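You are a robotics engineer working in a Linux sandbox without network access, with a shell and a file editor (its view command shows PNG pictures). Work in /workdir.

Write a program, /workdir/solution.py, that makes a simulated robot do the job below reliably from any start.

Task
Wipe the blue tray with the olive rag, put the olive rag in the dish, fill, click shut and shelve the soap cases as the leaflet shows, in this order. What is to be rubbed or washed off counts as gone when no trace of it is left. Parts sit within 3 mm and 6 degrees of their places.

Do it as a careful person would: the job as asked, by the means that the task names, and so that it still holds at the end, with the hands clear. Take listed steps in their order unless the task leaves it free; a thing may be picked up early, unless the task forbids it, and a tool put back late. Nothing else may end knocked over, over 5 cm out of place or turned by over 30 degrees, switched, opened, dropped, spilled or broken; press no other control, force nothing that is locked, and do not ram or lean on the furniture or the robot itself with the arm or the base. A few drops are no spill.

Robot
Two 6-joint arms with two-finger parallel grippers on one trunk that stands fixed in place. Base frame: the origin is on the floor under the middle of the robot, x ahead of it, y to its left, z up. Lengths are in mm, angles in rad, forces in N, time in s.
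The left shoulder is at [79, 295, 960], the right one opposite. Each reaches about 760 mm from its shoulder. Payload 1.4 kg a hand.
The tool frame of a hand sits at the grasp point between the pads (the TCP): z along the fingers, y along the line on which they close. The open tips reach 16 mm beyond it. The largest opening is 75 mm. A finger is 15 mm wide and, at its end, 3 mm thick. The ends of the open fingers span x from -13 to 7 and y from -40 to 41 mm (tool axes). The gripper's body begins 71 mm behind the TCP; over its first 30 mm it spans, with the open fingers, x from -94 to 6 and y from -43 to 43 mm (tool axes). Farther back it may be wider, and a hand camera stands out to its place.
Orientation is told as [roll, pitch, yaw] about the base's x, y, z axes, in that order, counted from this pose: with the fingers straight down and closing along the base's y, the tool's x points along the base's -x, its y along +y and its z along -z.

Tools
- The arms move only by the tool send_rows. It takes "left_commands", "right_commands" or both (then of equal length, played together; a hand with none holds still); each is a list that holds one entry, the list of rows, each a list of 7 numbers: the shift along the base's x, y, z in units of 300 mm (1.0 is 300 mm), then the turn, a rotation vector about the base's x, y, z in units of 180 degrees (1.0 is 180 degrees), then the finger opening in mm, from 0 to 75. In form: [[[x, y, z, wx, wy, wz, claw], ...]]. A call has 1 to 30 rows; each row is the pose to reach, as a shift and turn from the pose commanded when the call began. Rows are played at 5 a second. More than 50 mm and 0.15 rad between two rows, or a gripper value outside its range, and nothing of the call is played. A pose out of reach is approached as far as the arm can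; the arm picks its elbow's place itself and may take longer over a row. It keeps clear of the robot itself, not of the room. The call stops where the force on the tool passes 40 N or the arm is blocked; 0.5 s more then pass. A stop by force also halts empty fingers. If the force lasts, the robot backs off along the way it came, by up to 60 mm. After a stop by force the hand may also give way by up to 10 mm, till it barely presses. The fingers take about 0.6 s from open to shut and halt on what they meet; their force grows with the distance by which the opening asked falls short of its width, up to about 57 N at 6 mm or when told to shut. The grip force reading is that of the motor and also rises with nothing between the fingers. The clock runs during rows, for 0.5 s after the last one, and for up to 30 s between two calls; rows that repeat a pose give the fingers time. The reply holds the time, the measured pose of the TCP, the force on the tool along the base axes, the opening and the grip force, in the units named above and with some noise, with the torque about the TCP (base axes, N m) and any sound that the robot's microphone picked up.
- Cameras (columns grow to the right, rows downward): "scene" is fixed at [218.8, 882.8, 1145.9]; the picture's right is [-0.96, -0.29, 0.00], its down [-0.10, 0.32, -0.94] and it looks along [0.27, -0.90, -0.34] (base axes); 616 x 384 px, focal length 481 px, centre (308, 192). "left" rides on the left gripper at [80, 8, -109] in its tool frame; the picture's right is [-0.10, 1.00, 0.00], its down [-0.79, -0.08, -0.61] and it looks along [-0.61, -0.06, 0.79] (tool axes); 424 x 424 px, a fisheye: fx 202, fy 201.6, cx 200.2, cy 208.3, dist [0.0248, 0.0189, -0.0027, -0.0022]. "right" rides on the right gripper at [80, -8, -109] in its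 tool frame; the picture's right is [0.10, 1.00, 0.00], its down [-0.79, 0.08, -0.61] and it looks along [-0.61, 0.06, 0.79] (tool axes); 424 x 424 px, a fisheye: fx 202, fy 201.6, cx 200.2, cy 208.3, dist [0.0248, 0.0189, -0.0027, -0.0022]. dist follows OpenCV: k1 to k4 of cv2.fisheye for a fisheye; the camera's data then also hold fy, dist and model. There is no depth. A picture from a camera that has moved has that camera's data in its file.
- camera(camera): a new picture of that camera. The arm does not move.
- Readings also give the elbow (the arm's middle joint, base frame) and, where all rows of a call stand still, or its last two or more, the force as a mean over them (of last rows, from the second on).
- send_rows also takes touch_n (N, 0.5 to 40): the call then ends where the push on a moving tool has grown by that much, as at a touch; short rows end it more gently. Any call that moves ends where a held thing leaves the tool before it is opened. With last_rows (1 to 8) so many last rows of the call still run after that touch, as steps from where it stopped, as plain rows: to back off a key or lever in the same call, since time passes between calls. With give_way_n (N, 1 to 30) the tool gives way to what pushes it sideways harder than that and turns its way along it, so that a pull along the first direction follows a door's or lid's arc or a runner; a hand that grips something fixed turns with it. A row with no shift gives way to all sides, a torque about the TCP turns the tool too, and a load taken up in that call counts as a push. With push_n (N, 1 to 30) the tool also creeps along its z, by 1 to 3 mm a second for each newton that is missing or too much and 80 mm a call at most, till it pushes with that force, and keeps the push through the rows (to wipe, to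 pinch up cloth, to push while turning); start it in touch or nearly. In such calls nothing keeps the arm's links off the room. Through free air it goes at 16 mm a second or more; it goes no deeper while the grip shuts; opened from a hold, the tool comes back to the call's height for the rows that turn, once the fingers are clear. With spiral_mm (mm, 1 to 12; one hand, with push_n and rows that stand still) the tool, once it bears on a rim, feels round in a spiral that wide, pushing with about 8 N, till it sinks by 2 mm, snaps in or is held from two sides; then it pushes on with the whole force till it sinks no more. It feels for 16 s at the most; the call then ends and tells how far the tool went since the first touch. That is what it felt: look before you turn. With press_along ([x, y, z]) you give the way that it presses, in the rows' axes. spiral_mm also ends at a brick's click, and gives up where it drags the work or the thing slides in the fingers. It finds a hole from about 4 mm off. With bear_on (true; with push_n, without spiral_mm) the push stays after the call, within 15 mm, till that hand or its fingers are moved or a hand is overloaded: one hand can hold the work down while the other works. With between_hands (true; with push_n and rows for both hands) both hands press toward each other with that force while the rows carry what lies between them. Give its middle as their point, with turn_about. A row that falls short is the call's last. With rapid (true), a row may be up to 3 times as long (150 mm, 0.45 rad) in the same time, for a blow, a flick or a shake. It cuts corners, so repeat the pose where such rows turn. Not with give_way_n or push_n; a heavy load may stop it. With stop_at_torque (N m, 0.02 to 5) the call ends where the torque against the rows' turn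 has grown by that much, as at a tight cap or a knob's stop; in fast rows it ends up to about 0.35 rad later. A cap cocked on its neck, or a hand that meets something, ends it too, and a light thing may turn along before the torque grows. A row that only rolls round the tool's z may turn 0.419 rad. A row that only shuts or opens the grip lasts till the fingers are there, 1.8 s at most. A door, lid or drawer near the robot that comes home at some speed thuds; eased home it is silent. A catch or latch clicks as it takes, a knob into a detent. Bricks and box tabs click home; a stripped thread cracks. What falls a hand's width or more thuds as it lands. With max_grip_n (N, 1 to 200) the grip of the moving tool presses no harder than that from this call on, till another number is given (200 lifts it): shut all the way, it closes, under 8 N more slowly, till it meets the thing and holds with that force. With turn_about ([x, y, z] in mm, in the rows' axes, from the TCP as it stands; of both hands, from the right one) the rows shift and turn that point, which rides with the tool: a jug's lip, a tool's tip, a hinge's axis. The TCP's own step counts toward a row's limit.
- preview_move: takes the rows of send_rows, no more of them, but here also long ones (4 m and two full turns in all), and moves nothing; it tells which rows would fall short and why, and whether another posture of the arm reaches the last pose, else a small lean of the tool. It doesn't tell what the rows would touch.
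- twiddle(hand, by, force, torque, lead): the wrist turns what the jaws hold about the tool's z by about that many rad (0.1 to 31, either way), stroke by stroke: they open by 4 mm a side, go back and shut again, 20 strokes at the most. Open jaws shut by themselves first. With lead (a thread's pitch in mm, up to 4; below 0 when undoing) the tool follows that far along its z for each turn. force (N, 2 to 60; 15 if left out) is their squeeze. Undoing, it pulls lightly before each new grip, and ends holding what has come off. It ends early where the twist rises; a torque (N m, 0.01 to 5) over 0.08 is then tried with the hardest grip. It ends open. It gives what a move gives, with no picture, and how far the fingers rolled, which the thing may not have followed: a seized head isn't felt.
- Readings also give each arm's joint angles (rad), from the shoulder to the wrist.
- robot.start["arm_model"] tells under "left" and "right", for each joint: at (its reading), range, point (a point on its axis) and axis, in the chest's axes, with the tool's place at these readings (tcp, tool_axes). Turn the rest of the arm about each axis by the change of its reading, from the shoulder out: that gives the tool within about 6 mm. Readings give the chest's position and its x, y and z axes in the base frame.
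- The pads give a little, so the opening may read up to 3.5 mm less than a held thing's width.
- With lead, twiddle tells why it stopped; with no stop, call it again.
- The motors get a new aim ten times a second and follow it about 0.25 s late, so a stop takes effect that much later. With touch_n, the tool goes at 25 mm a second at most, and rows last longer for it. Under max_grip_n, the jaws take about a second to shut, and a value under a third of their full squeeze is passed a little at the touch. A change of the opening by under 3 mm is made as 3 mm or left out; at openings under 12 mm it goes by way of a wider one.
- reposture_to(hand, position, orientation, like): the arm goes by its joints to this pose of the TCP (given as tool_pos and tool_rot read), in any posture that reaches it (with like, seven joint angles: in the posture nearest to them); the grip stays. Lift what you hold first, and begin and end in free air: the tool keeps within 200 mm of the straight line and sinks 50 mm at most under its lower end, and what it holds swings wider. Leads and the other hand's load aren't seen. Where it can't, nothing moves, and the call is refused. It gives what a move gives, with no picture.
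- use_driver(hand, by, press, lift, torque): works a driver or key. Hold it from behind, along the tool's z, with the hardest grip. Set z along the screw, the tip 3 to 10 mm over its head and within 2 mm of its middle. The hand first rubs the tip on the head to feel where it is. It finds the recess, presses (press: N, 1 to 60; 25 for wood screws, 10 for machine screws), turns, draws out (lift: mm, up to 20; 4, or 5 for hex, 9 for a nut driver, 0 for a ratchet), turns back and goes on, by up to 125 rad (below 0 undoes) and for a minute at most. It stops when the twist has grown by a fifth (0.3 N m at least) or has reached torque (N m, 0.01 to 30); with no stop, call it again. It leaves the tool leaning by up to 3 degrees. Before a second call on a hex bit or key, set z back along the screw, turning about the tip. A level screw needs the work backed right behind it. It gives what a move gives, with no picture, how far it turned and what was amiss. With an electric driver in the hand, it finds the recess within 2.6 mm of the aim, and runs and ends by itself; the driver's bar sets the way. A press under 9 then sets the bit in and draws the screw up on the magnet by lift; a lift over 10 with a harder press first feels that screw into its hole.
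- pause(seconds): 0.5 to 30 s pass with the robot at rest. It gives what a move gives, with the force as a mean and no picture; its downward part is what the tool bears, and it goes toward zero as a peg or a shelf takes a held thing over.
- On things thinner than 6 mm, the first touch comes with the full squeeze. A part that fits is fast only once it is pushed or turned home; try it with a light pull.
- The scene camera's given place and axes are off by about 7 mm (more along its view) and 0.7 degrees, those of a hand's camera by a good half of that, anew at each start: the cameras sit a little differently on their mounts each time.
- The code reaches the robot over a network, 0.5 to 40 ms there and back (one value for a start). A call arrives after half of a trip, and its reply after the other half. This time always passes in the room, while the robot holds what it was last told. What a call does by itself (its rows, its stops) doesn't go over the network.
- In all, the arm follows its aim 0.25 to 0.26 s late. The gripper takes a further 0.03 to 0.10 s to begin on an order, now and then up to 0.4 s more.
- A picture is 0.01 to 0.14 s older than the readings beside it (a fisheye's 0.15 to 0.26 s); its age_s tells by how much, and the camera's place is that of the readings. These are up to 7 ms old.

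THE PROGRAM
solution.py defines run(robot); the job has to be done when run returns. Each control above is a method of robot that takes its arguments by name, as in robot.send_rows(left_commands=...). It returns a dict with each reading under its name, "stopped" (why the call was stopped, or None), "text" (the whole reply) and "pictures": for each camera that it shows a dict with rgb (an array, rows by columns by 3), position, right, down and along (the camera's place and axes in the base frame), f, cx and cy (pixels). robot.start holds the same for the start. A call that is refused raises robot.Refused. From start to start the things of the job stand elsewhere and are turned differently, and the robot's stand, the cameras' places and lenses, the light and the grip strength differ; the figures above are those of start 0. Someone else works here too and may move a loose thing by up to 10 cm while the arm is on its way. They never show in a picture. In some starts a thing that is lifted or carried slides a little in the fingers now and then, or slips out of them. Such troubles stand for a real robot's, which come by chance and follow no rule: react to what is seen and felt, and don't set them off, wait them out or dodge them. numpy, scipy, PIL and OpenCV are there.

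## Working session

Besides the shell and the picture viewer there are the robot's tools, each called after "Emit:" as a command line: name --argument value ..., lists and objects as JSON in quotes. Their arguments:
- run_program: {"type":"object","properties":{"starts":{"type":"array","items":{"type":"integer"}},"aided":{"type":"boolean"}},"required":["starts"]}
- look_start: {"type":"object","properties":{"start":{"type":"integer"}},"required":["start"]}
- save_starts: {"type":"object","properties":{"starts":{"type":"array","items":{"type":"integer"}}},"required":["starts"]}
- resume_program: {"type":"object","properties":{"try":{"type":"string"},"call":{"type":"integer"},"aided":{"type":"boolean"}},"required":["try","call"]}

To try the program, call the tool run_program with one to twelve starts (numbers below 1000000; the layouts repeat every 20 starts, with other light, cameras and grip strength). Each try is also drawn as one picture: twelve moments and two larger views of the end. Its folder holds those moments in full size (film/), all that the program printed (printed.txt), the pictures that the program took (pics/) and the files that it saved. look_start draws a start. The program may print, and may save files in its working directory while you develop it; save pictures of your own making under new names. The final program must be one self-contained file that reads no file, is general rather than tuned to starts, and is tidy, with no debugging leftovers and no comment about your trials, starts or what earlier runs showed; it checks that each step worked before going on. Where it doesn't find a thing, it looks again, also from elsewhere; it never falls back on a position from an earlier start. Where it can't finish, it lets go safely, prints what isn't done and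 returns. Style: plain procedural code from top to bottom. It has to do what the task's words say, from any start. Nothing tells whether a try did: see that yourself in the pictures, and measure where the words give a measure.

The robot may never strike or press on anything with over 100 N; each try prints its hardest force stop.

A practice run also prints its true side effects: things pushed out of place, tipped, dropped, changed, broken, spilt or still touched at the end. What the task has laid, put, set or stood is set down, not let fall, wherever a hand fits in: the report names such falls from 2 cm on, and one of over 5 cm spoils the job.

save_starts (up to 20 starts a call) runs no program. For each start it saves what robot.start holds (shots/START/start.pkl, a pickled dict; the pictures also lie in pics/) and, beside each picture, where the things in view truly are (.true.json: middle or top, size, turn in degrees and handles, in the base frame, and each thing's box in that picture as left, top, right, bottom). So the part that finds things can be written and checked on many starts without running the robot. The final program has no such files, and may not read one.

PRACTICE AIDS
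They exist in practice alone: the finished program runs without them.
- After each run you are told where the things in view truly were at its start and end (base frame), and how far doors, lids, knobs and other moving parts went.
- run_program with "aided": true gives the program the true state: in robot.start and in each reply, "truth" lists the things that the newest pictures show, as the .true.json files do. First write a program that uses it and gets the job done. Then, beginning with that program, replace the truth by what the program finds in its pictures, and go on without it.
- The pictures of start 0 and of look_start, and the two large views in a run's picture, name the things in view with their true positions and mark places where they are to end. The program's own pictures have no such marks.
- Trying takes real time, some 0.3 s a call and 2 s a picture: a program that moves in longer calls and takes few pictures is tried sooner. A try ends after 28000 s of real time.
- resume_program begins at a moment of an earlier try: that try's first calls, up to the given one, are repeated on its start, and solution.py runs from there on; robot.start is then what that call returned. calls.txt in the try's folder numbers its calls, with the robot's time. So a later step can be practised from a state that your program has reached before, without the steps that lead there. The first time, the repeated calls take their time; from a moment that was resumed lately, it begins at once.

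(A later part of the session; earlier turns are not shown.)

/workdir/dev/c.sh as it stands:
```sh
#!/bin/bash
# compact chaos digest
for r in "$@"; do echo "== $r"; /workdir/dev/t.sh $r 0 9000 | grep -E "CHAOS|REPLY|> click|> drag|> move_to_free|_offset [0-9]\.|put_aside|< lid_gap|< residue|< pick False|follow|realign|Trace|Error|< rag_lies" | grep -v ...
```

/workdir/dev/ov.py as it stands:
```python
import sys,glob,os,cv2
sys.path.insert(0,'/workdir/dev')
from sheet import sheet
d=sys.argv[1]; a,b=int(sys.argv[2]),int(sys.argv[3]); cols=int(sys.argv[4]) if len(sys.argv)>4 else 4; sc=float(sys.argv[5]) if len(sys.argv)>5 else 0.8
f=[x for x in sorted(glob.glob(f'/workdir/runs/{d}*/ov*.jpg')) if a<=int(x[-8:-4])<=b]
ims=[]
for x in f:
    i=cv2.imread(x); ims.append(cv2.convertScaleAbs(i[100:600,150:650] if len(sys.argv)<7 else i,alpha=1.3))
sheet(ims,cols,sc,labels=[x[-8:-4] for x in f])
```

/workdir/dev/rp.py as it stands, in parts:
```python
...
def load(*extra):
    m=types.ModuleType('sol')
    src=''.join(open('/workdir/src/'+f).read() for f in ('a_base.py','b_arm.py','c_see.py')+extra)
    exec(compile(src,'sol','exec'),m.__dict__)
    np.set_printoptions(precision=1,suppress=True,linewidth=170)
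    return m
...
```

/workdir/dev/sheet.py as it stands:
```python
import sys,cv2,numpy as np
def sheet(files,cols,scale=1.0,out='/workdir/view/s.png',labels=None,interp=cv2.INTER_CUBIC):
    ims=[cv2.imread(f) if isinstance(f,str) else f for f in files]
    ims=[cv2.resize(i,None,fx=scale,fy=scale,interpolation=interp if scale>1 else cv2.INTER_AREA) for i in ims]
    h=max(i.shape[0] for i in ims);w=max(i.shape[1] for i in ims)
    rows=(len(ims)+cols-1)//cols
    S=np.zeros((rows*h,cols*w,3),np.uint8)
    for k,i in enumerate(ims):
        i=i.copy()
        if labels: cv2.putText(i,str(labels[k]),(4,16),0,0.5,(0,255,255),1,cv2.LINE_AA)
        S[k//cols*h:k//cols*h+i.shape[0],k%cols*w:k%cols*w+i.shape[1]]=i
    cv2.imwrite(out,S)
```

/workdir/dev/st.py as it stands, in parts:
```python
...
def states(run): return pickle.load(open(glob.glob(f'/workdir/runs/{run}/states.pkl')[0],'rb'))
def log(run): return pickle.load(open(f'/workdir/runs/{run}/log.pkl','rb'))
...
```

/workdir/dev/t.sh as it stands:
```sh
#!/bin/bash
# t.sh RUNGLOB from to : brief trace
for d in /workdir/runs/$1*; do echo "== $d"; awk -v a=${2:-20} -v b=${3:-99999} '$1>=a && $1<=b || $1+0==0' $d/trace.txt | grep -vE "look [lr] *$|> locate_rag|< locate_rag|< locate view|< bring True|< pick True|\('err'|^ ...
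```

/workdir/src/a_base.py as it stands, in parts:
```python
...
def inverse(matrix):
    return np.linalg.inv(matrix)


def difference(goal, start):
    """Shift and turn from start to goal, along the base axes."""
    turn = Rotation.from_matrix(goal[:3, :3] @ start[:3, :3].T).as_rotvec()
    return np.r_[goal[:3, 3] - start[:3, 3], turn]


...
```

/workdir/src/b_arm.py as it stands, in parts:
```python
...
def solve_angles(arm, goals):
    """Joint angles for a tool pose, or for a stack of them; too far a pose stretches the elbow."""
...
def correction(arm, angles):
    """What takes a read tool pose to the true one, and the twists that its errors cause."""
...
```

Emit:
run_program --starts '[100,101,102,103,104,105,106,107,108,109]' --aided true

```text
start 100: the program ran to its end; ended at 1013 s after 886 calls; force stops 0; side effects: none; picture: runs/026_start100/film.png
truly, at the start (base frame, mm): olive rag middle [446.0, 371.0, 745.0], its own corners [[513.0, 446.0, 742.0], [503.0, 298.0, 745.0], [470.0, 293.0, 741.0], [499.0, 435.0, 756.0]], 54% lying open; blue tray middle [434.0, 10.0, 748.0], turned -113.0 degrees; dish top [653.0, 313.0, 744.0], turned -111.0 degrees; white guest soap middle [545.0, -314.0, 750.0], turned -77.0 degrees; pink tray middle [492.0, 117.0, 748.0], turned -125.0 degrees; yellow guest soap middle [555.0, -438.0, 750.0], turned -80.0 degrees; green tray middle [474.0, 217.0, 748.0], turned -81.0 degrees; purple guest soap middle [633.0, -234.0, 750.0], turned -68.0 degrees; patterned lid middle [405.0, -124.0, 752.0], turned -85.0 degrees; patterned lid middle [435.0, -215.0, 752.0], turned -98.0 degrees; patterned lid middle [417.0, -332.0, 752.0], turned -58.0 degrees
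truly, at the end (base frame, mm): olive rag middle [655.0, 309.0, 751.0], its own corners [[739.0, 362.0, 746.0], [700.0, 234.0, 749.0], [671.0, 236.0, 745.0], [721.0, 357.0, 755.0]], 52% lying open; blue tray middle [604.0, 101.0, 784.0], turned -91.0 degrees; dish top [653.0, 313.0, 744.0], turned -111.0 degrees; pink tray middle [604.0, -3.0, 784.0], turned -90.0 degrees; green tray middle [603.0, -109.0, 784.0], turned -90.0 degrees; patterned lid middle [604.0, 101.0, 798.0], turned -90.0 degrees; patterned lid middle [604.0, -3.0, 798.0], turned -90.0 degrees; patterned lid middle [603.0, -109.0, 798.0], turned -90.0 degrees; enamel dish middle [653.0, 313.0, 754.0], turned -111.0 degrees
The job is done.

start 101: the program ran to its end; ended at 753 s after 635 calls; force stops 0; side effects: none; picture: runs/026_start101/film.png
truly, at the start (base frame, mm): olive rag middle [423.0, 409.0, 745.0], its own corners [[487.0, 488.0, 742.0], [485.0, 340.0, 745.0], [452.0, 333.0, 741.0], [473.0, 476.0, 756.0]], 54% lying open; blue tray middle [454.0, 15.0, 748.0], turned -78.0 degrees; dish top [633.0, 404.0, 744.0], turned -101.0 degrees; white guest soap middle [558.0, -254.0, 750.0], turned -71.0 degrees; pink tray middle [460.0, 157.0, 748.0], turned -95.0 degrees; yellow guest soap middle [634.0, -328.0, 750.0], turned -116.0 degrees; green tray middle [399.0, 266.0, 748.0], turned -93.0 degrees; purple guest soap middle [678.0, -238.0, 750.0], turned -55.0 degrees; patterned lid middle [452.0, -78.0, 752.0], turned -79.0 degrees; patterned lid middle [411.0, -198.0, 752.0], turned -100.0 degrees; patterned lid middle [483.0, -358.0, 752.0], turned -99.0 degrees; enamel dish middle [633.0, 404.0, 754.0], turned -101.0 degrees
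truly, at the end (base frame, mm): olive rag middle [634.0, 399.0, 753.0], its own corners [[709.0, 462.0, 746.0], [688.0, 333.0, 749.0], [652.0, 327.0, 745.0], [695.0, 449.0, 754.0]], 48% lying open; blue tray middle [596.0, 149.0, 784.0], turned -87.0 degrees; dish top [633.0, 404.0, 744.0], turned -101.0 degrees; pink tray middle [601.0, 44.0, 784.0], turned -87.0 degrees; green tray middle [605.0, -61.0, 784.0], turned -87.0 degrees; patterned lid middle [596.0, 149.0, 798.0], turned -87.0 degrees; patterned lid middle [601.0, 44.0, 798.0], turned -87.0 degrees; patterned lid middle [605.0, -61.0, 798.0], turned -86.0 degrees; enamel dish middle [633.0, 404.0, 754.0], turned -101.0 degrees
The job is done.

start 102: the program ran to its end; ended at 963 s after 850 calls; force stops 0; side effects: none; picture: runs/026_start102/film.png
truly, at the start (base frame, mm): olive rag middle [440.0, 357.0, 745.0], its own corners [[508.0, 432.0, 742.0], [497.0, 285.0, 745.0], [464.0, 280.0, 741.0], [493.0, 422.0, 756.0]], 54% lying open; blue tray middle [415.0, -54.0, 748.0], turned -85.0 degrees; dish top [642.0, 324.0, 744.0], turned -75.0 degrees; white guest soap middle [512.0, -326.0, 750.0], turned -62.0 degrees; pink tray middle [432.0, 107.0, 748.0], turned -103.0 degrees; yellow guest soap middle [603.0, -386.0, 750.0], turned -119.0 degrees; green tray middle [394.0, 195.0, 748.0], turned -94.0 degrees; purple guest soap middle [712.0, -242.0, 750.0], turned -111.0 degrees; patterned lid middle [536.0, -226.0, 752.0], turned -107.0 degrees; patterned lid middle [412.0, -191.0, 752.0], turned -102.0 degrees; patterned lid middle [401.0, -355.0, 752.0], turned -110.0 degrees
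truly, at the end (base frame, mm): olive rag middle [641.0, 323.0, 751.0], its own corners [[710.0, 381.0, 757.0], [697.0, 258.0, 749.0], [667.0, 255.0, 747.0], [702.0, 373.0, 753.0]], 50% lying open; blue tray middle [599.0, 87.0, 784.0], turned -90.0 degrees; dish top [642.0, 324.0, 744.0], turned -75.0 degrees; pink tray middle [599.0, -17.0, 784.0], turned -90.0 degrees; green tray middle [596.0, -123.0, 784.0], turned -90.0 degrees; patterned lid middle [596.0, -123.0, 798.0], turned -90.0 degrees; patterned lid middle [599.0, 87.0, 798.0], turned -90.0 degrees; patterned lid middle [599.0, -17.0, 798.0], turned -90.0 degrees; enamel dish middle [642.0, 324.0, 754.0], turned -75.0 degrees
The job is done.

start 103: the program ran to its end; ended at 847 s after 722 calls; force stops 0; side effects: none; picture: runs/026_start103/film.png
truly, at the start (base frame, mm): olive rag middle [372.0, 436.0, 745.0], its own corners [[430.0, 518.0, 742.0], [437.0, 370.0, 745.0], [405.0, 362.0, 741.0], [417.0, 506.0, 756.0]], 54% lying open; blue tray middle [394.0, 49.0, 748.0], turned -100.0 degrees; dish top [635.0, 442.0, 744.0], turned -79.0 degrees; white guest soap middle [650.0, -244.0, 750.0], turned -103.0 degrees; pink tray middle [427.0, 161.0, 748.0], turned -86.0 degrees; yellow guest soap middle [537.0, -211.0, 750.0], turned -95.0 degrees; green tray middle [435.0, 313.0, 748.0], turned -66.0 degrees; patterned lid middle [419.0, -46.0, 752.0], turned -85.0 degrees; patterned lid middle [399.0, -150.0, 752.0], turned -60.0 degrees; patterned lid middle [415.0, -247.0, 752.0], turned -81.0 degrees; enamel dish middle [635.0, 442.0, 754.0], turned -79.0 degrees
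truly, at the end (base frame, mm): olive rag middle [628.0, 439.0, 752.0], its own corners [[700.0, 505.0, 746.0], [690.0, 383.0, 749.0], [658.0, 373.0, 746.0], [684.0, 493.0, 759.0]], 50% lying open; blue tray middle [561.0, 186.0, 784.0], turned -84.0 degrees; dish top [635.0, 442.0, 744.0], turned -79.0 degrees; pink tray middle [572.0, 82.0, 784.0], turned -84.0 degrees; green tray middle [583.0, -24.0, 784.0], turned -84.0 degrees; patterned lid middle [561.0, 186.0, 798.0], turned -84.0 degrees; patterned lid middle [572.0, 82.0, 798.0], turned -84.0 degrees; patterned lid middle [583.0, -24.0, 798.0], turned -84.0 degrees; enamel dish middle [635.0, 442.0, 754.0], turned -79.0 degrees
The job is done.

start 104: the program ran to its end; ended at 937 s after 791 calls; force stops 0; side effects: none; picture: runs/026_start104/film.png
truly, at the start (base frame, mm): olive rag middle [397.0, 425.0, 745.0], its own corners [[455.0, 508.0, 742.0], [463.0, 360.0, 745.0], [431.0, 352.0, 741.0], [442.0, 496.0, 756.0]], 54% lying open; blue tray middle [459.0, 45.0, 748.0], turned -107.0 degrees; dish top [638.0, 438.0, 744.0], turned -78.0 degrees; white guest soap middle [647.0, -280.0, 750.0], turned -53.0 degrees; pink tray middle [462.0, 163.0, 748.0], turned -93.0 degrees; yellow guest soap middle [475.0, -342.0, 750.0], turned -103.0 degrees; green tray middle [387.0, 310.0, 748.0], turned -78.0 degrees; purple guest soap middle [558.0, -207.0, 750.0], turned -51.0 degrees; patterned lid middle [425.0, -85.0, 752.0], turned -62.0 degrees; patterned lid middle [427.0, -182.0, 752.0], turned -82.0 degrees; patterned lid middle [430.0, -266.0, 752.0], turned -93.0 degrees; enamel dish middle [638.0, 438.0, 754.0], turned -78.0 degrees
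truly, at the end (base frame, mm): olive rag middle [639.0, 434.0, 751.0], its own corners [[702.0, 509.0, 752.0], [704.0, 375.0, 749.0], [676.0, 369.0, 745.0], [690.0, 497.0, 755.0]], 52% lying open; blue tray middle [589.0, 178.0, 784.0], turned -84.0 degrees; dish top [638.0, 438.0, 744.0], turned -78.0 degrees; pink tray middle [600.0, 74.0, 784.0], turned -83.0 degrees; green tray middle [613.0, -31.0, 784.0], turned -83.0 degrees; patterned lid middle [589.0, 178.0, 798.0], turned -83.0 degrees; patterned lid middle [600.0, 74.0, 798.0], turned -83.0 degrees; patterned lid middle [613.0, -31.0, 798.0], turned -83.0 degrees; enamel dish middle [638.0, 438.0, 754.0], turned -78.0 degrees
The job is done.

start 105: the program ran to its end; ended at 581 s after 453 calls; force stops 1, the hardest at 40 N; side effects: none; picture: runs/026_start105/film.png
truly, at the start (base frame, mm): olive rag middle [471.0, 307.0, 745.0], its own corners [[546.0, 374.0, 742.0], [521.0, 228.0, 745.0], [487.0, 227.0, 741.0], [531.0, 365.0, 756.0]], 54% lying open; blue tray middle [468.0, -78.0, 748.0], turned -127.0 degrees; white guest soap middle [509.0, -308.0, 750.0], turned -93.0 degrees; pink tray middle [474.0, 30.0, 748.0], turned -87.0 degrees; yellow guest soap middle [582.0, -417.0, 750.0], turned -119.0 degrees; green tray middle [429.0, 175.0, 748.0], turned -69.0 degrees; purple guest soap middle [677.0, -375.0, 750.0], turned -67.0 degrees; patterned lid middle [394.0, -182.0, 752.0], turned -116.0 degrees; patterned lid middle [483.0, -399.0, 752.0], turned -91.0 degrees; patterned lid middle [474.0, -480.0, 752.0], turned -98.0 degrees
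truly, at the end (base frame, mm): olive rag middle [686.0, 271.0, 751.0], its own corners [[775.0, 309.0, 746.0], [720.0, 193.0, 750.0], [690.0, 199.0, 749.0], [754.0, 307.0, 757.0]], 49% lying open; blue tray middle [465.0, -78.0, 748.0], turned -126.0 degrees; dish top [689.0, 274.0, 744.0], turned -109.0 degrees; white guest soap middle [465.0, -76.0, 753.0], turned -125.0 degrees; pink tray middle [474.0, 30.0, 748.0], turned -87.0 degrees; yellow guest soap middle [473.0, 28.0, 753.0], turned -87.0 degrees; green tray middle [390.0, 88.0, 748.0], turned -45.0 degrees; purple guest soap middle [768.0, -387.0, 750.0], turned -64.0 degrees; patterned lid middle [394.0, -182.0, 752.0], turned -116.0 degrees; patterned lid middle [483.0, -399.0, 752.0], turned -91.0 degrees; patterned lid middle [474.0, -480.0, 752.0], turned -98.0 degrees
Stopped: the soap doesn't lie in the middle of the green tray. Not done: fill the green case; click the blue case shut; click the pink case shut; click the green case shut; shelve the blue case; shelve the pink case; shelve the green case; check the result.

start 106: the program ran to its end; ended at 834 s after 712 calls; force stops 0; side effects: none; picture: runs/026_start106/film.png
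truly, at the start (base frame, mm): olive rag middle [482.0, 317.0, 745.0], its own corners [[556.0, 386.0, 742.0], [533.0, 240.0, 745.0], [499.0, 238.0, 741.0], [541.0, 376.0, 756.0]], 54% lying open; blue tray middle [472.0, -85.0, 748.0], turned -65.0 degrees; dish top [643.0, 232.0, 744.0], turned -89.0 degrees; white guest soap middle [599.0, -428.0, 750.0], turned -98.0 degrees; pink tray middle [444.0, 50.0, 748.0], turned -72.0 degrees; yellow guest soap middle [490.0, -388.0, 750.0], turned -140.0 degrees; green tray middle [451.0, 187.0, 748.0], turned -80.0 degrees; purple guest soap middle [673.0, -324.0, 750.0], turned -81.0 degrees; patterned lid middle [460.0, -188.0, 752.0], turned -74.0 degrees; patterned lid middle [427.0, -283.0, 752.0], turned -93.0 degrees; patterned lid middle [372.0, -376.0, 752.0], turned -86.0 degrees
truly, at the end (base frame, mm): olive rag middle [646.0, 224.0, 752.0], its own corners [[723.0, 268.0, 760.0], [694.0, 155.0, 749.0], [663.0, 154.0, 746.0], [710.0, 267.0, 760.0]], 49% lying open; blue tray middle [616.0, 33.0, 784.0], turned -96.0 degrees; dish top [643.0, 232.0, 744.0], turned -89.0 degrees; pink tray middle [604.0, -71.0, 784.0], turned -95.0 degrees; green tray middle [594.0, -175.0, 784.0], turned -95.0 degrees; patterned lid middle [616.0, 33.0, 798.0], turned -96.0 degrees; patterned lid middle [604.0, -71.0, 798.0], turned -95.0 degrees; patterned lid middle [594.0, -175.0, 798.0], turned -95.0 degrees; enamel dish middle [643.0, 232.0, 754.0], turned -89.0 degrees
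The job is done.

start 107: the program ran to its end; ended at 1135 s after 994 calls; force stops 0; side effects: none; picture: runs/026_start107/film.png
truly, at the start (base frame, mm): olive rag middle [437.0, 338.0, 745.0], its own corners [[507.0, 410.0, 742.0], [491.0, 263.0, 745.0], [458.0, 260.0, 741.0], [492.0, 400.0, 756.0]], 54% lying open; blue tray middle [406.0, -32.0, 748.0], turned -46.0 degrees; dish top [610.0, 286.0, 744.0], turned -100.0 degrees; white guest soap middle [499.0, -277.0, 750.0], turned -102.0 degrees; pink tray middle [490.0, 92.0, 748.0], turned -88.0 degrees; yellow guest soap middle [528.0, -452.0, 750.0], turned -86.0 degrees; green tray middle [403.0, 211.0, 748.0], turned -95.0 degrees; purple guest soap middle [682.0, -257.0, 750.0], turned -112.0 degrees; patterned lid middle [394.0, -171.0, 752.0], turned -79.0 degrees; patterned lid middle [386.0, -260.0, 752.0], turned -91.0 degrees; patterned lid middle [365.0, -362.0, 752.0], turned -85.0 degrees; enamel dish middle [610.0, 286.0, 754.0], turned -100.0 degrees
truly, at the end (base frame, mm): olive rag middle [614.0, 287.0, 757.0], its own corners [[681.0, 329.0, 782.0], [667.0, 259.0, 748.0], [627.0, 217.0, 745.0], [663.0, 325.0, 788.0]], 39% lying open; blue tray middle [574.0, -147.0, 784.0], turned -92.0 degrees; dish top [610.0, 286.0, 744.0], turned -100.0 degrees; pink tray middle [581.0, -43.0, 784.0], turned -93.0 degrees; green tray middle [585.0, 62.0, 784.0], turned -92.0 degrees; patterned lid middle [574.0, -147.0, 798.0], turned -92.0 degrees; patterned lid middle [581.0, -43.0, 798.0], turned -92.0 degrees; patterned lid middle [585.0, 62.0, 798.0], turned -93.0 degrees; enamel dish middle [610.0, 286.0, 754.0], turned -100.0 degrees
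The job is done.

start 108: the program ran to its end; ended at 822 s after 716 calls; force stops 0; side effects: none; picture: runs/026_start108/film.png
truly, at the start (base frame, mm): olive rag middle [425.0, 389.0, 745.0], its own corners [[488.0, 467.0, 742.0], [485.0, 319.0, 745.0], [453.0, 312.0, 741.0], [475.0, 455.0, 756.0]], 54% lying open; blue tray middle [452.0, 34.0, 748.0], turned -87.0 degrees; dish top [655.0, 377.0, 744.0], turned -116.0 degrees; white guest soap middle [543.0, -240.0, 750.0], turned -83.0 degrees; pink tray middle [393.0, 115.0, 748.0], turned -72.0 degrees; yellow guest soap middle [505.0, -384.0, 750.0], turned -94.0 degrees; green tray middle [471.0, 252.0, 748.0], turned -121.0 degrees; purple guest soap middle [679.0, -258.0, 750.0], turned -86.0 degrees; patterned lid middle [393.0, -58.0, 752.0], turned -82.0 degrees; patterned lid middle [419.0, -159.0, 752.0], turned -103.0 degrees; patterned lid middle [409.0, -269.0, 752.0], turned -102.0 degrees; enamel dish middle [655.0, 377.0, 754.0], turned -116.0 degrees
truly, at the end (base frame, mm): olive rag middle [657.0, 377.0, 752.0], its own corners [[735.0, 435.0, 746.0], [707.0, 309.0, 749.0], [678.0, 302.0, 746.0], [718.0, 423.0, 757.0]], 49% lying open; blue tray middle [596.0, 128.0, 784.0], turned -88.0 degrees; dish top [655.0, 377.0, 744.0], turned -116.0 degrees; pink tray middle [600.0, 23.0, 784.0], turned -88.0 degrees; green tray middle [605.0, -83.0, 784.0], turned -88.0 degrees; patterned lid middle [596.0, 128.0, 798.0], turned -88.0 degrees; patterned lid middle [600.0, 23.0, 798.0], turned -87.0 degrees; patterned lid middle [605.0, -83.0, 798.0], turned -87.0 degrees; enamel dish middle [655.0, 377.0, 754.0], turned -116.0 degrees
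The job is done.

start 109: the program ran to its end; ended at 985 s after 883 calls; force stops 0; side effects: none; picture: runs/026_start109/film.png
truly, at the start (base frame, mm): olive rag middle [429.0, 370.0, 745.0], its own corners [[499.0, 443.0, 742.0], [485.0, 296.0, 745.0], [452.0, 292.0, 741.0], [484.0, 433.0, 756.0]], 54% lying open; blue tray middle [408.0, -45.0, 748.0], turned -81.0 degrees; dish top [603.0, 334.0, 744.0], turned -93.0 degrees; white guest soap middle [495.0, -240.0, 750.0], turned -99.0 degrees; pink tray middle [365.0, 121.0, 748.0], turned -100.0 degrees; yellow guest soap middle [503.0, -433.0, 750.0], turned -107.0 degrees; green tray middle [390.0, 226.0, 748.0], turned -118.0 degrees; purple guest soap middle [689.0, -239.0, 750.0], turned -69.0 degrees; patterned lid middle [438.0, -146.0, 752.0], turned -88.0 degrees; patterned lid middle [366.0, -238.0, 752.0], turned -102.0 degrees; patterned lid middle [350.0, -355.0, 752.0], turned -97.0 degrees; enamel dish middle [603.0, 334.0, 754.0], turned -93.0 degrees
truly, at the end (base frame, mm): olive rag middle [605.0, 335.0, 751.0], its own corners [[684.0, 391.0, 746.0], [658.0, 266.0, 749.0], [628.0, 265.0, 746.0], [667.0, 382.0, 755.0]], 51% lying open; blue tray middle [581.0, 97.0, 784.0], turned -92.0 degrees; dish top [603.0, 334.0, 744.0], turned -93.0 degrees; pink tray middle [579.0, -9.0, 784.0], turned -92.0 degrees; green tray middle [573.0, -114.0, 784.0], turned -92.0 degrees; patterned lid middle [581.0, 97.0, 798.0], turned -92.0 degrees; patterned lid middle [579.0, -9.0, 798.0], turned -92.0 degrees; patterned lid middle [573.0, -114.0, 798.0], turned -92.0 degrees; enamel dish middle [603.0, 334.0, 754.0], turned -93.0 degrees
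The job is done.
```

```bash
cd /workdir; dev/c.sh 026_start105 026_start107; grep -n "shelf" runs/026_start107/trace.txt | grep -v "shelf_offset\|> bring" | cut -c1-200 | head -20
```

```text
== 026_start105
 85 residue 0; 105 rag_lies_in True; 158 so 1.05; 212 so 2.26; 264 so 1.83; 304 pick False; 304 free purple soap ; 304 drag purple soap; 322 free purple soap ; 322 drag purple soap; 340 free purple soap ; 340 drag purple soap; 357 free purple soap ; 357 drag purple soap; 377 free purple soap ; 377 drag purple soap; 394 free purple soap ; 394 drag purple soap; 413 free purple soap ; 413 drag purple soap; 424  (right hand): the force on the tool passed its limit a; 431 free purple soap ; 431 drag purple soap; 434 free purple soap ; 434 drag purple soap;

== 026_start107
 18 realign; 83 residue 0; 102 rag_lies_in True; 108 pick False; 120  (right hand): the held thing left the tool; the comman; 128 pick False; 166 so 1.65; 270 so 3.45; 321 so 0.72; 416 so 6.21; 463 so 0.45; 463 click_shut blue; 466 so 1.57; 504 lid_gap 2.00; 516 click_shut pink; 521 so 0.62; 541 realign; 568 lid_gap 1.94; 578 click_shut green; 581 so 0.39; 622 lid_gap 1.59; 679 sh 1.18; 700 follow pink tray [right tilt 25 x -4 cost 34 head 45>-4; 714 follow True; 724 sh 0.75; 744 realign; 806 realign; 806 sh 2.00; 871 sh 1.24; 876 rag_lies_in True; 942 sh 2.52; 984 sh 0.16; 989 realign; 989 sh 0.63; 992 sh 1.24;

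11:  28      shelf [563.  -47.4 740.   -0.   -0.   -3.4]  
373: 700    look r pinkt:0.93 green:0.65 dish:0.57 LOST blue tray JUMP shelf:[ 16.  -12.5   0.    0.    0.   -0.8]
374: 700    > follow pink tray [right tilt 25 x -4 cost 34 head 45>-4]  shelf
390: 724     look r bluet:0.54 LOST green tray JUMP shelf:[-13.9   4.3  -0.    0.    0.    1. ] blue tray:[ 19.2  38.7   0.   -0.    0.  -94.2] pink tray:[-13.8   4.2   0.   -0.   -0.    0.8]
398: 735     look r shelf:0.77 LOST blue tray,green tray 
527: 994      shelf [564.4 -48.4 740.    0.    0.   -3.8]  
```

View /workdir/runs/026_start107/film.png

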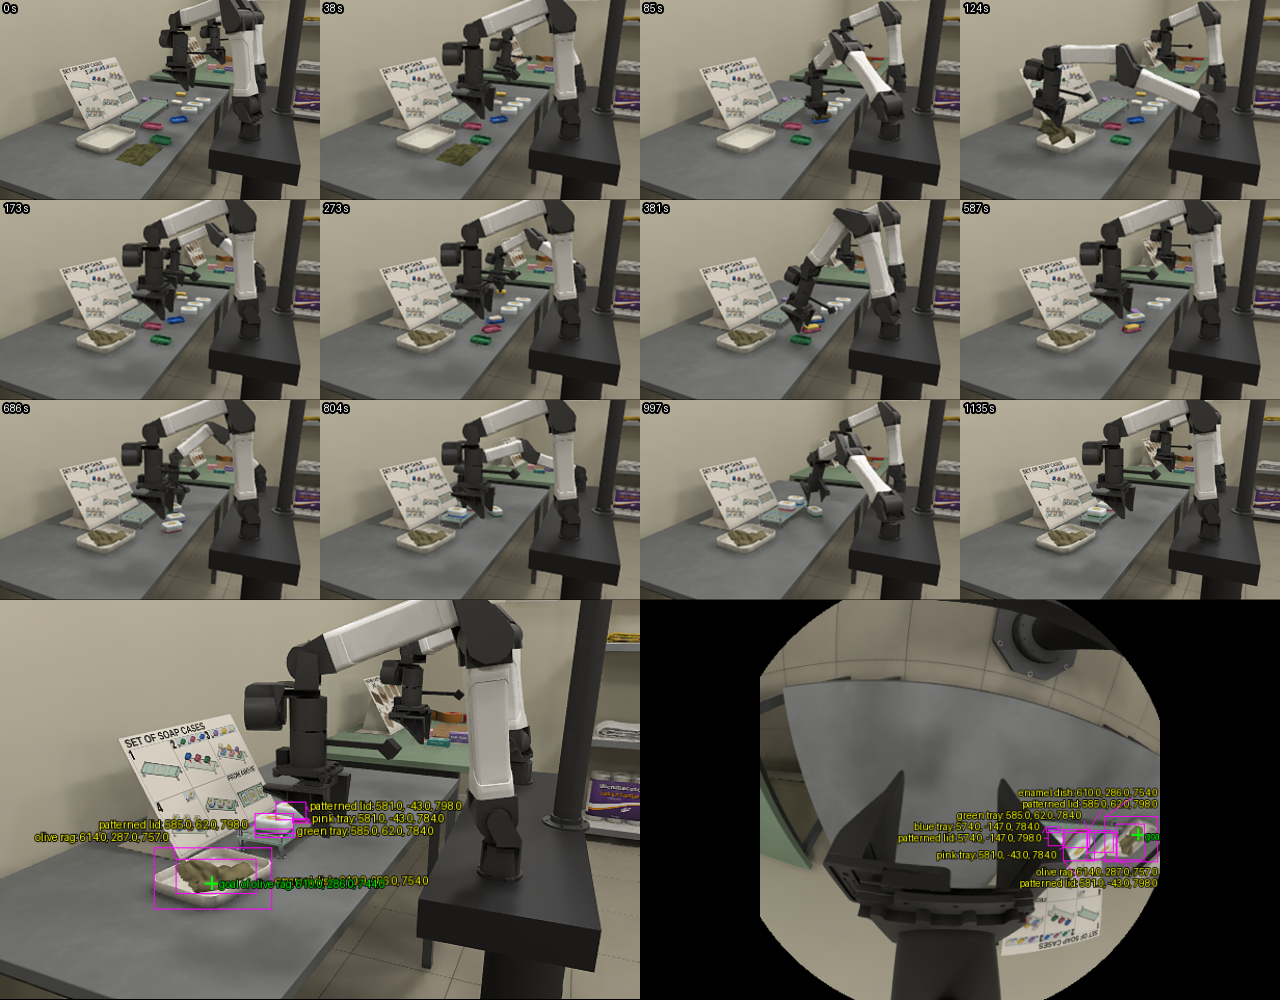

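```bash
cd /workdir; dev/t.sh 026_start107 0 29 | cut -c1-210; dev/t.sh 026_start107 530 545 | cut -c1-210;  dev/t.sh 026_start107 622 810 | cut -c1-210 | grep -v "look . *$"; python3 dev/ov.py 026_start107 675 728 4 0.4 1
```

```text
== /workdir/runs/026_start107
 10 look l JUMP white soap:[ 3.5 -1.5 0. 0. -0. 24.4]
 18 > realign
 28 shelf [563. -47.4 740. -0. -0. -3.4] 
 28 > wipe_tray
== /workdir/runs/026_start107
 532 look r LOST green tray 
 537 > press_home lid 2 [right tilt 10 x -2 cost 0 head -2>45] pink tray
 537 > bring lid 2 [right tilt 10 x -2 cost 0 head -2>45] pink tray
 541 > realign
== /workdir/runs/026_start107
 622 < lid_gap 1.59
 622 LID vs seat [-0.1 -0.4 1.5 -0.1 0. -1.1]
 622 > press lid 3
 627 REPLY send_rows None ['heard: snap'] [-0.6, -0.9, -0.4] [0.3, 0.6, 13.8]
 628 > let_go green tray
 634 lies at [ 433.4 -113.6 740. -0. -0. -45.3]
 634 > shelve blue
 634 > shelf_offset blue tray
 634 < shelf_offset 185.43
 634 SHELF seen [-163.6 -87.3 47.3] true ([417.0, -18.0, 748.0], -46.0)
 634 > pick blue tray [left tilt 25 x -4 cost 32 head 43>-4]
 650 > bring blue tray [left tilt 25 x -4 cost 32 head 43>-4] shelf
 669 vs goal [ 1.1 -0.7 4.6 0.1 0.2 0. ] gap 55.8
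 670 > let_go blue tray
 676 lies at [568.7 56.3 776. 0. -0. -3.7]
 676 > shelf_offset blue tray
 676 > locate blue tray
 679 < shelf_offset 1.18
 679 SHELF seen [-1.2 -0.1 0.1] true ([584.0, 62.0, 784.0], -92.0)
 679 > shelve pink
 679 > shelf_offset pink tray
 679 < shelf_offset 218.99
 679 SHELF seen [-184.6 117.8 48.4] true ([400.0, 87.0, 748.0], -45.0)
 679 > pick pink tray [right tilt 25 x -4 cost 34 head 45>-4]
 684 look r bluet:0.77 JUMP pink tray:[-2.5 6.5 0. 0. 0. 0.5]
 695 > bring pink tray [right tilt 25 x -4 cost 34 head 45>-4] shelf
 700 look r pinkt:0.93 green:0.65 dish:0.57 LOST blue tray JUMP shelf:[ 16. -12.5 0. 0. 0. -0.8]
 700 > follow pink tray [right tilt 25 x -4 cost 34 head 45>-4] shelf
 700 > bring pink tray [right tilt 25 x -4 cost 34 head 45>-4] shelf
 703 look r pinkt:0.94 green:0.65 LOST blue tray 
 706 look r pinkt:0.97 green:0.53 LOST blue tray JUMP green tray:[ 33.9 314.4 -0. 0. 0. 39.1]
 709 look r pinkt:0.99 green:0.24 bluet:0.44 JUMP blue tray:[ 87.5 83.5 -36. -0. 0. -0.1] green tray:[-0.5 2.7 0. 0. 0. -8.2]
 714 look r pinkt:0.99 bluet:0.65 LOST green tray JUMP blue tray:[ 4.2 -21.3 -0. 0. 0. 91.6]
 714 vs goal [ 0.7 0.1 4.2 -0.2 0.4 -0.1] gap 55.8
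 714 < follow True
 714 vs goal [ 0.7 0.1 4.2 -0.2 0.4 -0.1] gap 55.8
 715 > let_go pink tray
 721 look r LOST blue tray,green tray 
 721 lies at [577.8 -57.6 776. -0. -0. -4.4]
 721 > shelf_offset pink tray
 721 > locate pink tray
 724 look r bluet:0.54 LOST green tray JUMP shelf:[-13.9 4.3 -0. 0. 0. 1. ] blue tray:[ 19.2 38.7 0. -0. 0. -94.2] pink tray:[-13.8 4.2 0. -0. -0. 0.8]
 724 < shelf_offset 0.75
 724 SHELF seen [ 0.7 -0.3 -0. ] true ([581.0, -43.0, 784.0], -93.0)
 724 > shelve green
 724 > shelf_offset green tray
 724 > locate green tray
 729 look l pinkt:0.71 LOST blue tray,green tray 
 735 look r shelf:0.77 LOST blue tray,green tray 
 740 look l LOST blue tray JUMP green tray:[-100.6 -60.1 36. -0. -0. 9.7]
 740 < shelf_offset 209.95
 740 SHELF seen [ -1.3 209.9 -0.4] true ([452.0, -111.0, 748.0], -134.0)
 740 > pick green tray [right tilt 45 x -7 cost 67 head -4>-4]
 744 > realign
 744 look r LOST blue tray 
 747 look r LOST blue tray 
 750 look r LOST blue tray 
 756 look r green:0.88 LOST blue tray JUMP green tray:[ 1.4 0. 1.1 -0.1 -0.9 -0. ]
 756 > bring green tray [right tilt 45 x -7 cost 67 head -4>-4] shelf
 762 look r green:0.93 LOST blue tray 
 765 look r green:0.95 LOST blue tray 
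 768 look r green:0.84 LOST blue tray 
 778 look r green:0.83 LOST blue tray 
 788 look r green:0.84 LOST blue tray 
 796 look r green:0.90 LOST blue tray 
 796 vs goal [ 1.3 1.1 4.4 0.3 -0.2 -0. ] gap 55.8
 797 > let_go green tray
 803 look r LOST blue tray 
 803 lies at [ 553.6 -154.1 776. 0. -0. -3.6]
 803 > shelf_offset green tray
 803 > locate green tray
 806 > realign
 806 look r LOST blue tray 
 806 < shelf_offset 2.00
 806 SHELF seen [-1.9 -0.5 0.5] true ([452.0, -111.0, 748.0], -134.0)
 806 > pick green tray [right tilt 15 x -3 cost 37 head -3>-4]
 809 look r JUMP blue tray:[-160.5 -275.3 -0. -0. 0. -38.6]
```

View /workdir/view/s.png

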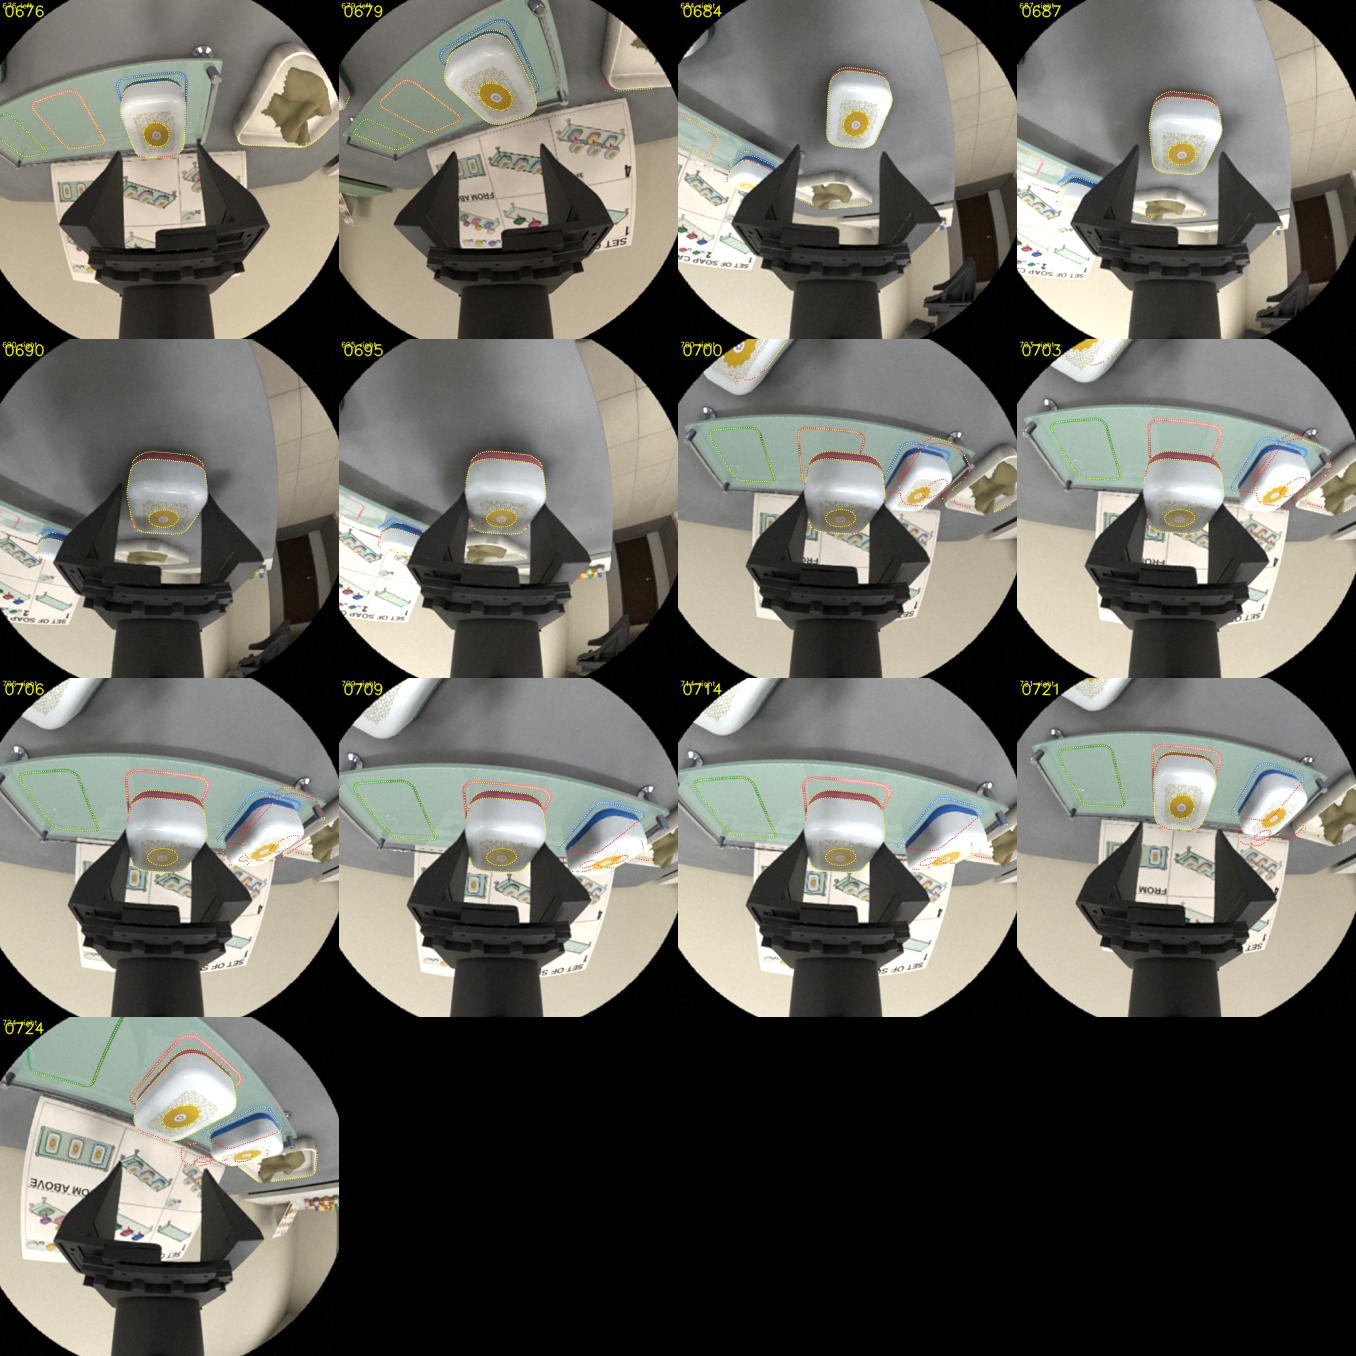

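```bash
cd /workdir/dev; cat st.py; cat > armerr.py <<'EOF'
"""true camera pose per view (fit against a fixed map) -> per-joint error"""
from st import *
import pickle
m=rp.load('d_plan.py')
run=sys.argv[1]; L=log(run); S=states(run)
np.set_printoptions(precision=2,suppress=True,linewidth=200)
out=[]
ref=S[10][4]['shelf'][0]
for s in S[8:]:
    if len([k for k,x in s[5].items() if x>0.8 and not s[4][k][1]])<2: continue
    arms,ths,cov,_=pickle.loads(s[6]); a=m.SimpleNamespace(**arms[s[1]])
    true=ref@m.inverse(s[4]['shelf'][0])@s[3]
    pred=m.correction(a,a.angles)[0]@a.read
    e=m.solve_angles(a,true)-m.solve_angles(a,a.read)
    out.append((s[0],s[1],a.angles,e,m.difference(true,a.read),m.difference(true,ref@m.inverse(ths['shelf']['pose'])@pred),true,a.read,a.gap))
pickle.dump(out,open('/tmp/ae_%s.pkl'%run,'wb'))
for h in ('left','right'):
    d=np.array([o[5] for o in out if o[1]==h]); print(h,len(d),'innov pos rms %.1f max %.1f  rot rms %.2f max %.2f'%(np.sqrt((d[:,:3]**2).sum(1).mean()),np.linalg.norm(d[:,:3],axis=1).max(),np.degrees(np.sqrt((d[:,3:]**2).sum(1).mean())),np.degrees(np.linalg.norm(d[:,3:],axis=1).max())), 'mean joint err',np.degrees(np.median([o[3] for o in out if o[1]==h],axis=0)))
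if len(sys.argv)>2:
    for o in out:
        if o[1]==sys.argv[2] and np.linalg.norm(o[5][:3])>float(sys.argv[3]): print(o[0],o[2],np.degrees(o[3]),o[5][:3],np.degrees(o[5][3:]))
EOF
python3 armerr.py 026_start107 right 5 | cut -c1-190; for s in 100 101 102 103 104 106 108 109; do python3 armerr.py 026_start$s; done
```

```text
"""restore a logged view with the filter state before it"""
import sys,pickle,glob; sys.path.insert(0,'/workdir/dev')
import rp, numpy as np
from types import SimpleNamespace
def states(run): return pickle.load(open(glob.glob(f'/workdir/runs/{run}/states.pkl')[0],'rb'))
def log(run): return pickle.load(open(f'/workdir/runs/{run}/log.pkl','rb'))
def make_case(m,t):
    if hasattr(m,'becomes_case'): return m.becomes_case(t)
    up=[0,0,m.LID_SEAT]; t.kind,t.hull='case',np.vstack([m.TRAY,m.LID+up]); t.parts=[m.part(m.EMBLEM+up,'yellow',noise=.5),m.part(m.LID+up,'white'),*t.parts]
def restore(m,L,s,post=False):
    n,h,cam,tool,things,shares,pre=s
    arms,ths,cov,wiped=pickle.loads(pre)
    m.job.things={}; m.set_up_things()
    m.job.arms={k:SimpleNamespace(**v) for k,v in arms.items()}
    for k in list(m.job.things):
        if k not in ths: del m.job.things[k]; continue
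        if ths[k]['kind']=='case': make_case(m,m.job.things[k])
        vars(m.job.things[k]).update(ths[k])
    c=np.float64(cov); m.job.cov=c+np.diag(np.diag(c))*1e-6; m.job.wiped=wiped
    return m.take_view(h,L[n][2]['pictures'][h])
def truth(m,L,n,t):
    tn={'soap':t.name.replace(' soap',' guest soap'),'lid':'patterned lid','dish':'enamel dish'}.get(t.kind,t.name)
    q=[x for x in L[n][2].get('truth',[]) if x['name']==tn and 'centre' in x]
    return min(q,key=lambda x:np.linalg.norm(m.where(t)[:2,3]-x['centre'][:2])) if q else None
left 67 innov pos rms 2.4 max 7.8  rot rms 0.23 max 0.87 mean joint err [ 1.38  0.6  -0.24  3.31  3.19  0.92]
right 106 innov pos rms 3.6 max 12.6  rot rms 0.32 max 1.25 mean joint err [-1.52  1.64 -1.    6.82 -1.13 -0.96]
228 [0.91 1.04 0.87 0.9  1.6  0.1 ] [-1.31  0.97  0.74  6.51 -1.09 -1.11] [-7.33  3.47  0.56] [ 0.58 -0.    0.59]
379 [0.63 0.6  1.71 0.59 2.1  1.38] [-2.06  1.88 -1.3   6.54 -1.01 -1.67] [ 3.59 -4.3  -1.5 ] [-0.13 -0.26 -0.35]
541 [ 0.77  1.05  0.85  0.93  1.57 -0.04] [-0.72  0.05  2.3   5.98 -0.98 -0.45] [-9.47  4.76  1.02] [0.21 0.   0.35]
598 [0.38 0.46 1.92 0.56 1.74 1.15] [-1.7   1.81 -1.36  6.85 -0.8  -0.59] [ 4.2  -4.99  1.56] [-0.16 -0.13 -0.86]
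684 [0.89 0.75 1.42 0.38 1.62 0.09] [-1.8   1.28  0.1   6.77 -0.8  -1.75] [ 7.73 -1.52  0.49] [-0.39 -0.48 -0.23]
724 [0.47 0.85 1.16 0.29 1.6  0.01] [-0.84  0.98  0.47  7.01 -1.48 -0.84] [11.5  -5.19 -0.41] [-0.02  0.05 -0.44]
744 [0.73 1.11 0.72 0.55 2.1  0.63] [-0.43 -1.21  4.78  5.06 -1.25 -0.46] [-7.97  3.19 -0.52] [0.56 0.67 0.79]
762 [ 0.37  0.6   1.77 -0.06  1.89  0.32] [-1.54  2.02 -1.67  7.07 -1.52 -1.3 ] [ 5.99 -9.34 -2.42] [-0.96  0.37 -0.71]
806 [0.32 0.84 1.05 0.65 1.59 0.02] [-0.46 -0.15  2.18  6.19 -1.19 -0.51] [-5.94  9.15  3.2 ] [ 0.54 -0.32  0.43]
809 [0.3  1.02 0.76 0.96 1.67 0.34] [-0.09 -2.32  6.45  4.38 -1.37 -0.23] [-5.09  2.99 -0.71] [0.28 0.26 0.45]
989 [ 0.46  0.91  1.    0.47  1.59 -0.  ] [-0.79 -0.22  2.5   6.03 -1.22 -0.66] [ 3.75 -8.72  0.34] [-0.12  0.05 -0.72]
992 [0.31 0.9  0.99 0.68 1.59 0.  ] [-0.41 -0.37  2.78  5.95 -1.23 -0.46] [-2.33  5.97 -1.5 ] [0.04 0.06 0.52]
left 62 innov pos rms 1.0 max 3.2  rot rms 0.16 max 0.53 mean joint err [-0.03 -1.31  2.01 -3.19 -1.04  1.86]
right 111 innov pos rms 1.1 max 3.2  rot rms 0.13 max 0.42 mean joint err [ 0.16  0.85 -1.5   0.76  1.87 -5.5 ]
left 52 innov pos rms 1.1 max 3.2  rot rms 0.15 max 0.45 mean joint err [-0.07  0.94 -1.34  1.5   1.46  1.05]
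right 62 innov pos rms 1.0 max 3.8  rot rms 0.14 max 0.42 mean joint err [ 0.94 -1.57  3.45 -4.5   1.06 -2.36]
left 56 innov pos rms 1.0 max 2.7  rot rms 0.14 max 0.41 mean joint err [ 0.53 -0.64  1.27 -1.66  0.49 -1.76]
right 106 innov pos rms 1.0 max 2.8  rot rms 0.14 max 0.41 mean joint err [-0.66  0.06  0.1   0.75 -0.08  1.47]
left 69 innov pos rms 3.3 max 12.8  rot rms 0.28 max 0.95 mean joint err [-1.59  2.16 -2.66  6.14 -1.91 -2.35]
right 65 innov pos rms 1.3 max 7.0  rot rms 0.16 max 0.69 mean joint err [ 0.2  -2.14  4.01 -2.45 -0.75  0.05]
left 71 innov pos rms 2.4 max 9.9  rot rms 0.21 max 0.67 mean joint err [ 1.1  -2.29  3.31 -5.25  1.21  0.45]
right 74 innov pos rms 1.2 max 4.7  rot rms 0.12 max 0.43 mean joint err [-1.51  2.31 -3.34  2.95 -0.95 -3.16]
left 41 innov pos rms 1.4 max 3.9  rot rms 0.18 max 0.48 mean joint err [-0.59  1.44 -2.34  3.13 -0.46 -1.87]
right 94 innov pos rms 1.0 max 2.9  rot rms 0.12 max 0.39 mean joint err [ 0.11 -1.46  2.81 -2.21  0.52  0.1 ]
left 54 innov pos rms 1.0 max 2.4  rot rms 0.15 max 0.49 mean joint err [-0.91  0.1   0.06  0.87 -3.24 -3.01]
right 64 innov pos rms 0.9 max 1.9  rot rms 0.11 max 0.29 mean joint err [-0.74  0.81 -0.84  2.55  0.11 -0.54]
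left 63 innov pos rms 1.0 max 3.1  rot rms 0.14 max 0.36 mean joint err [ 0.62 -1.05  1.82 -2.43  0.86  0.16]
right 103 innov pos rms 0.9 max 2.4  rot rms 0.12 max 0.38 mean joint err [-0.47  1.05 -1.1   1.58  0.75 -1.31]
```

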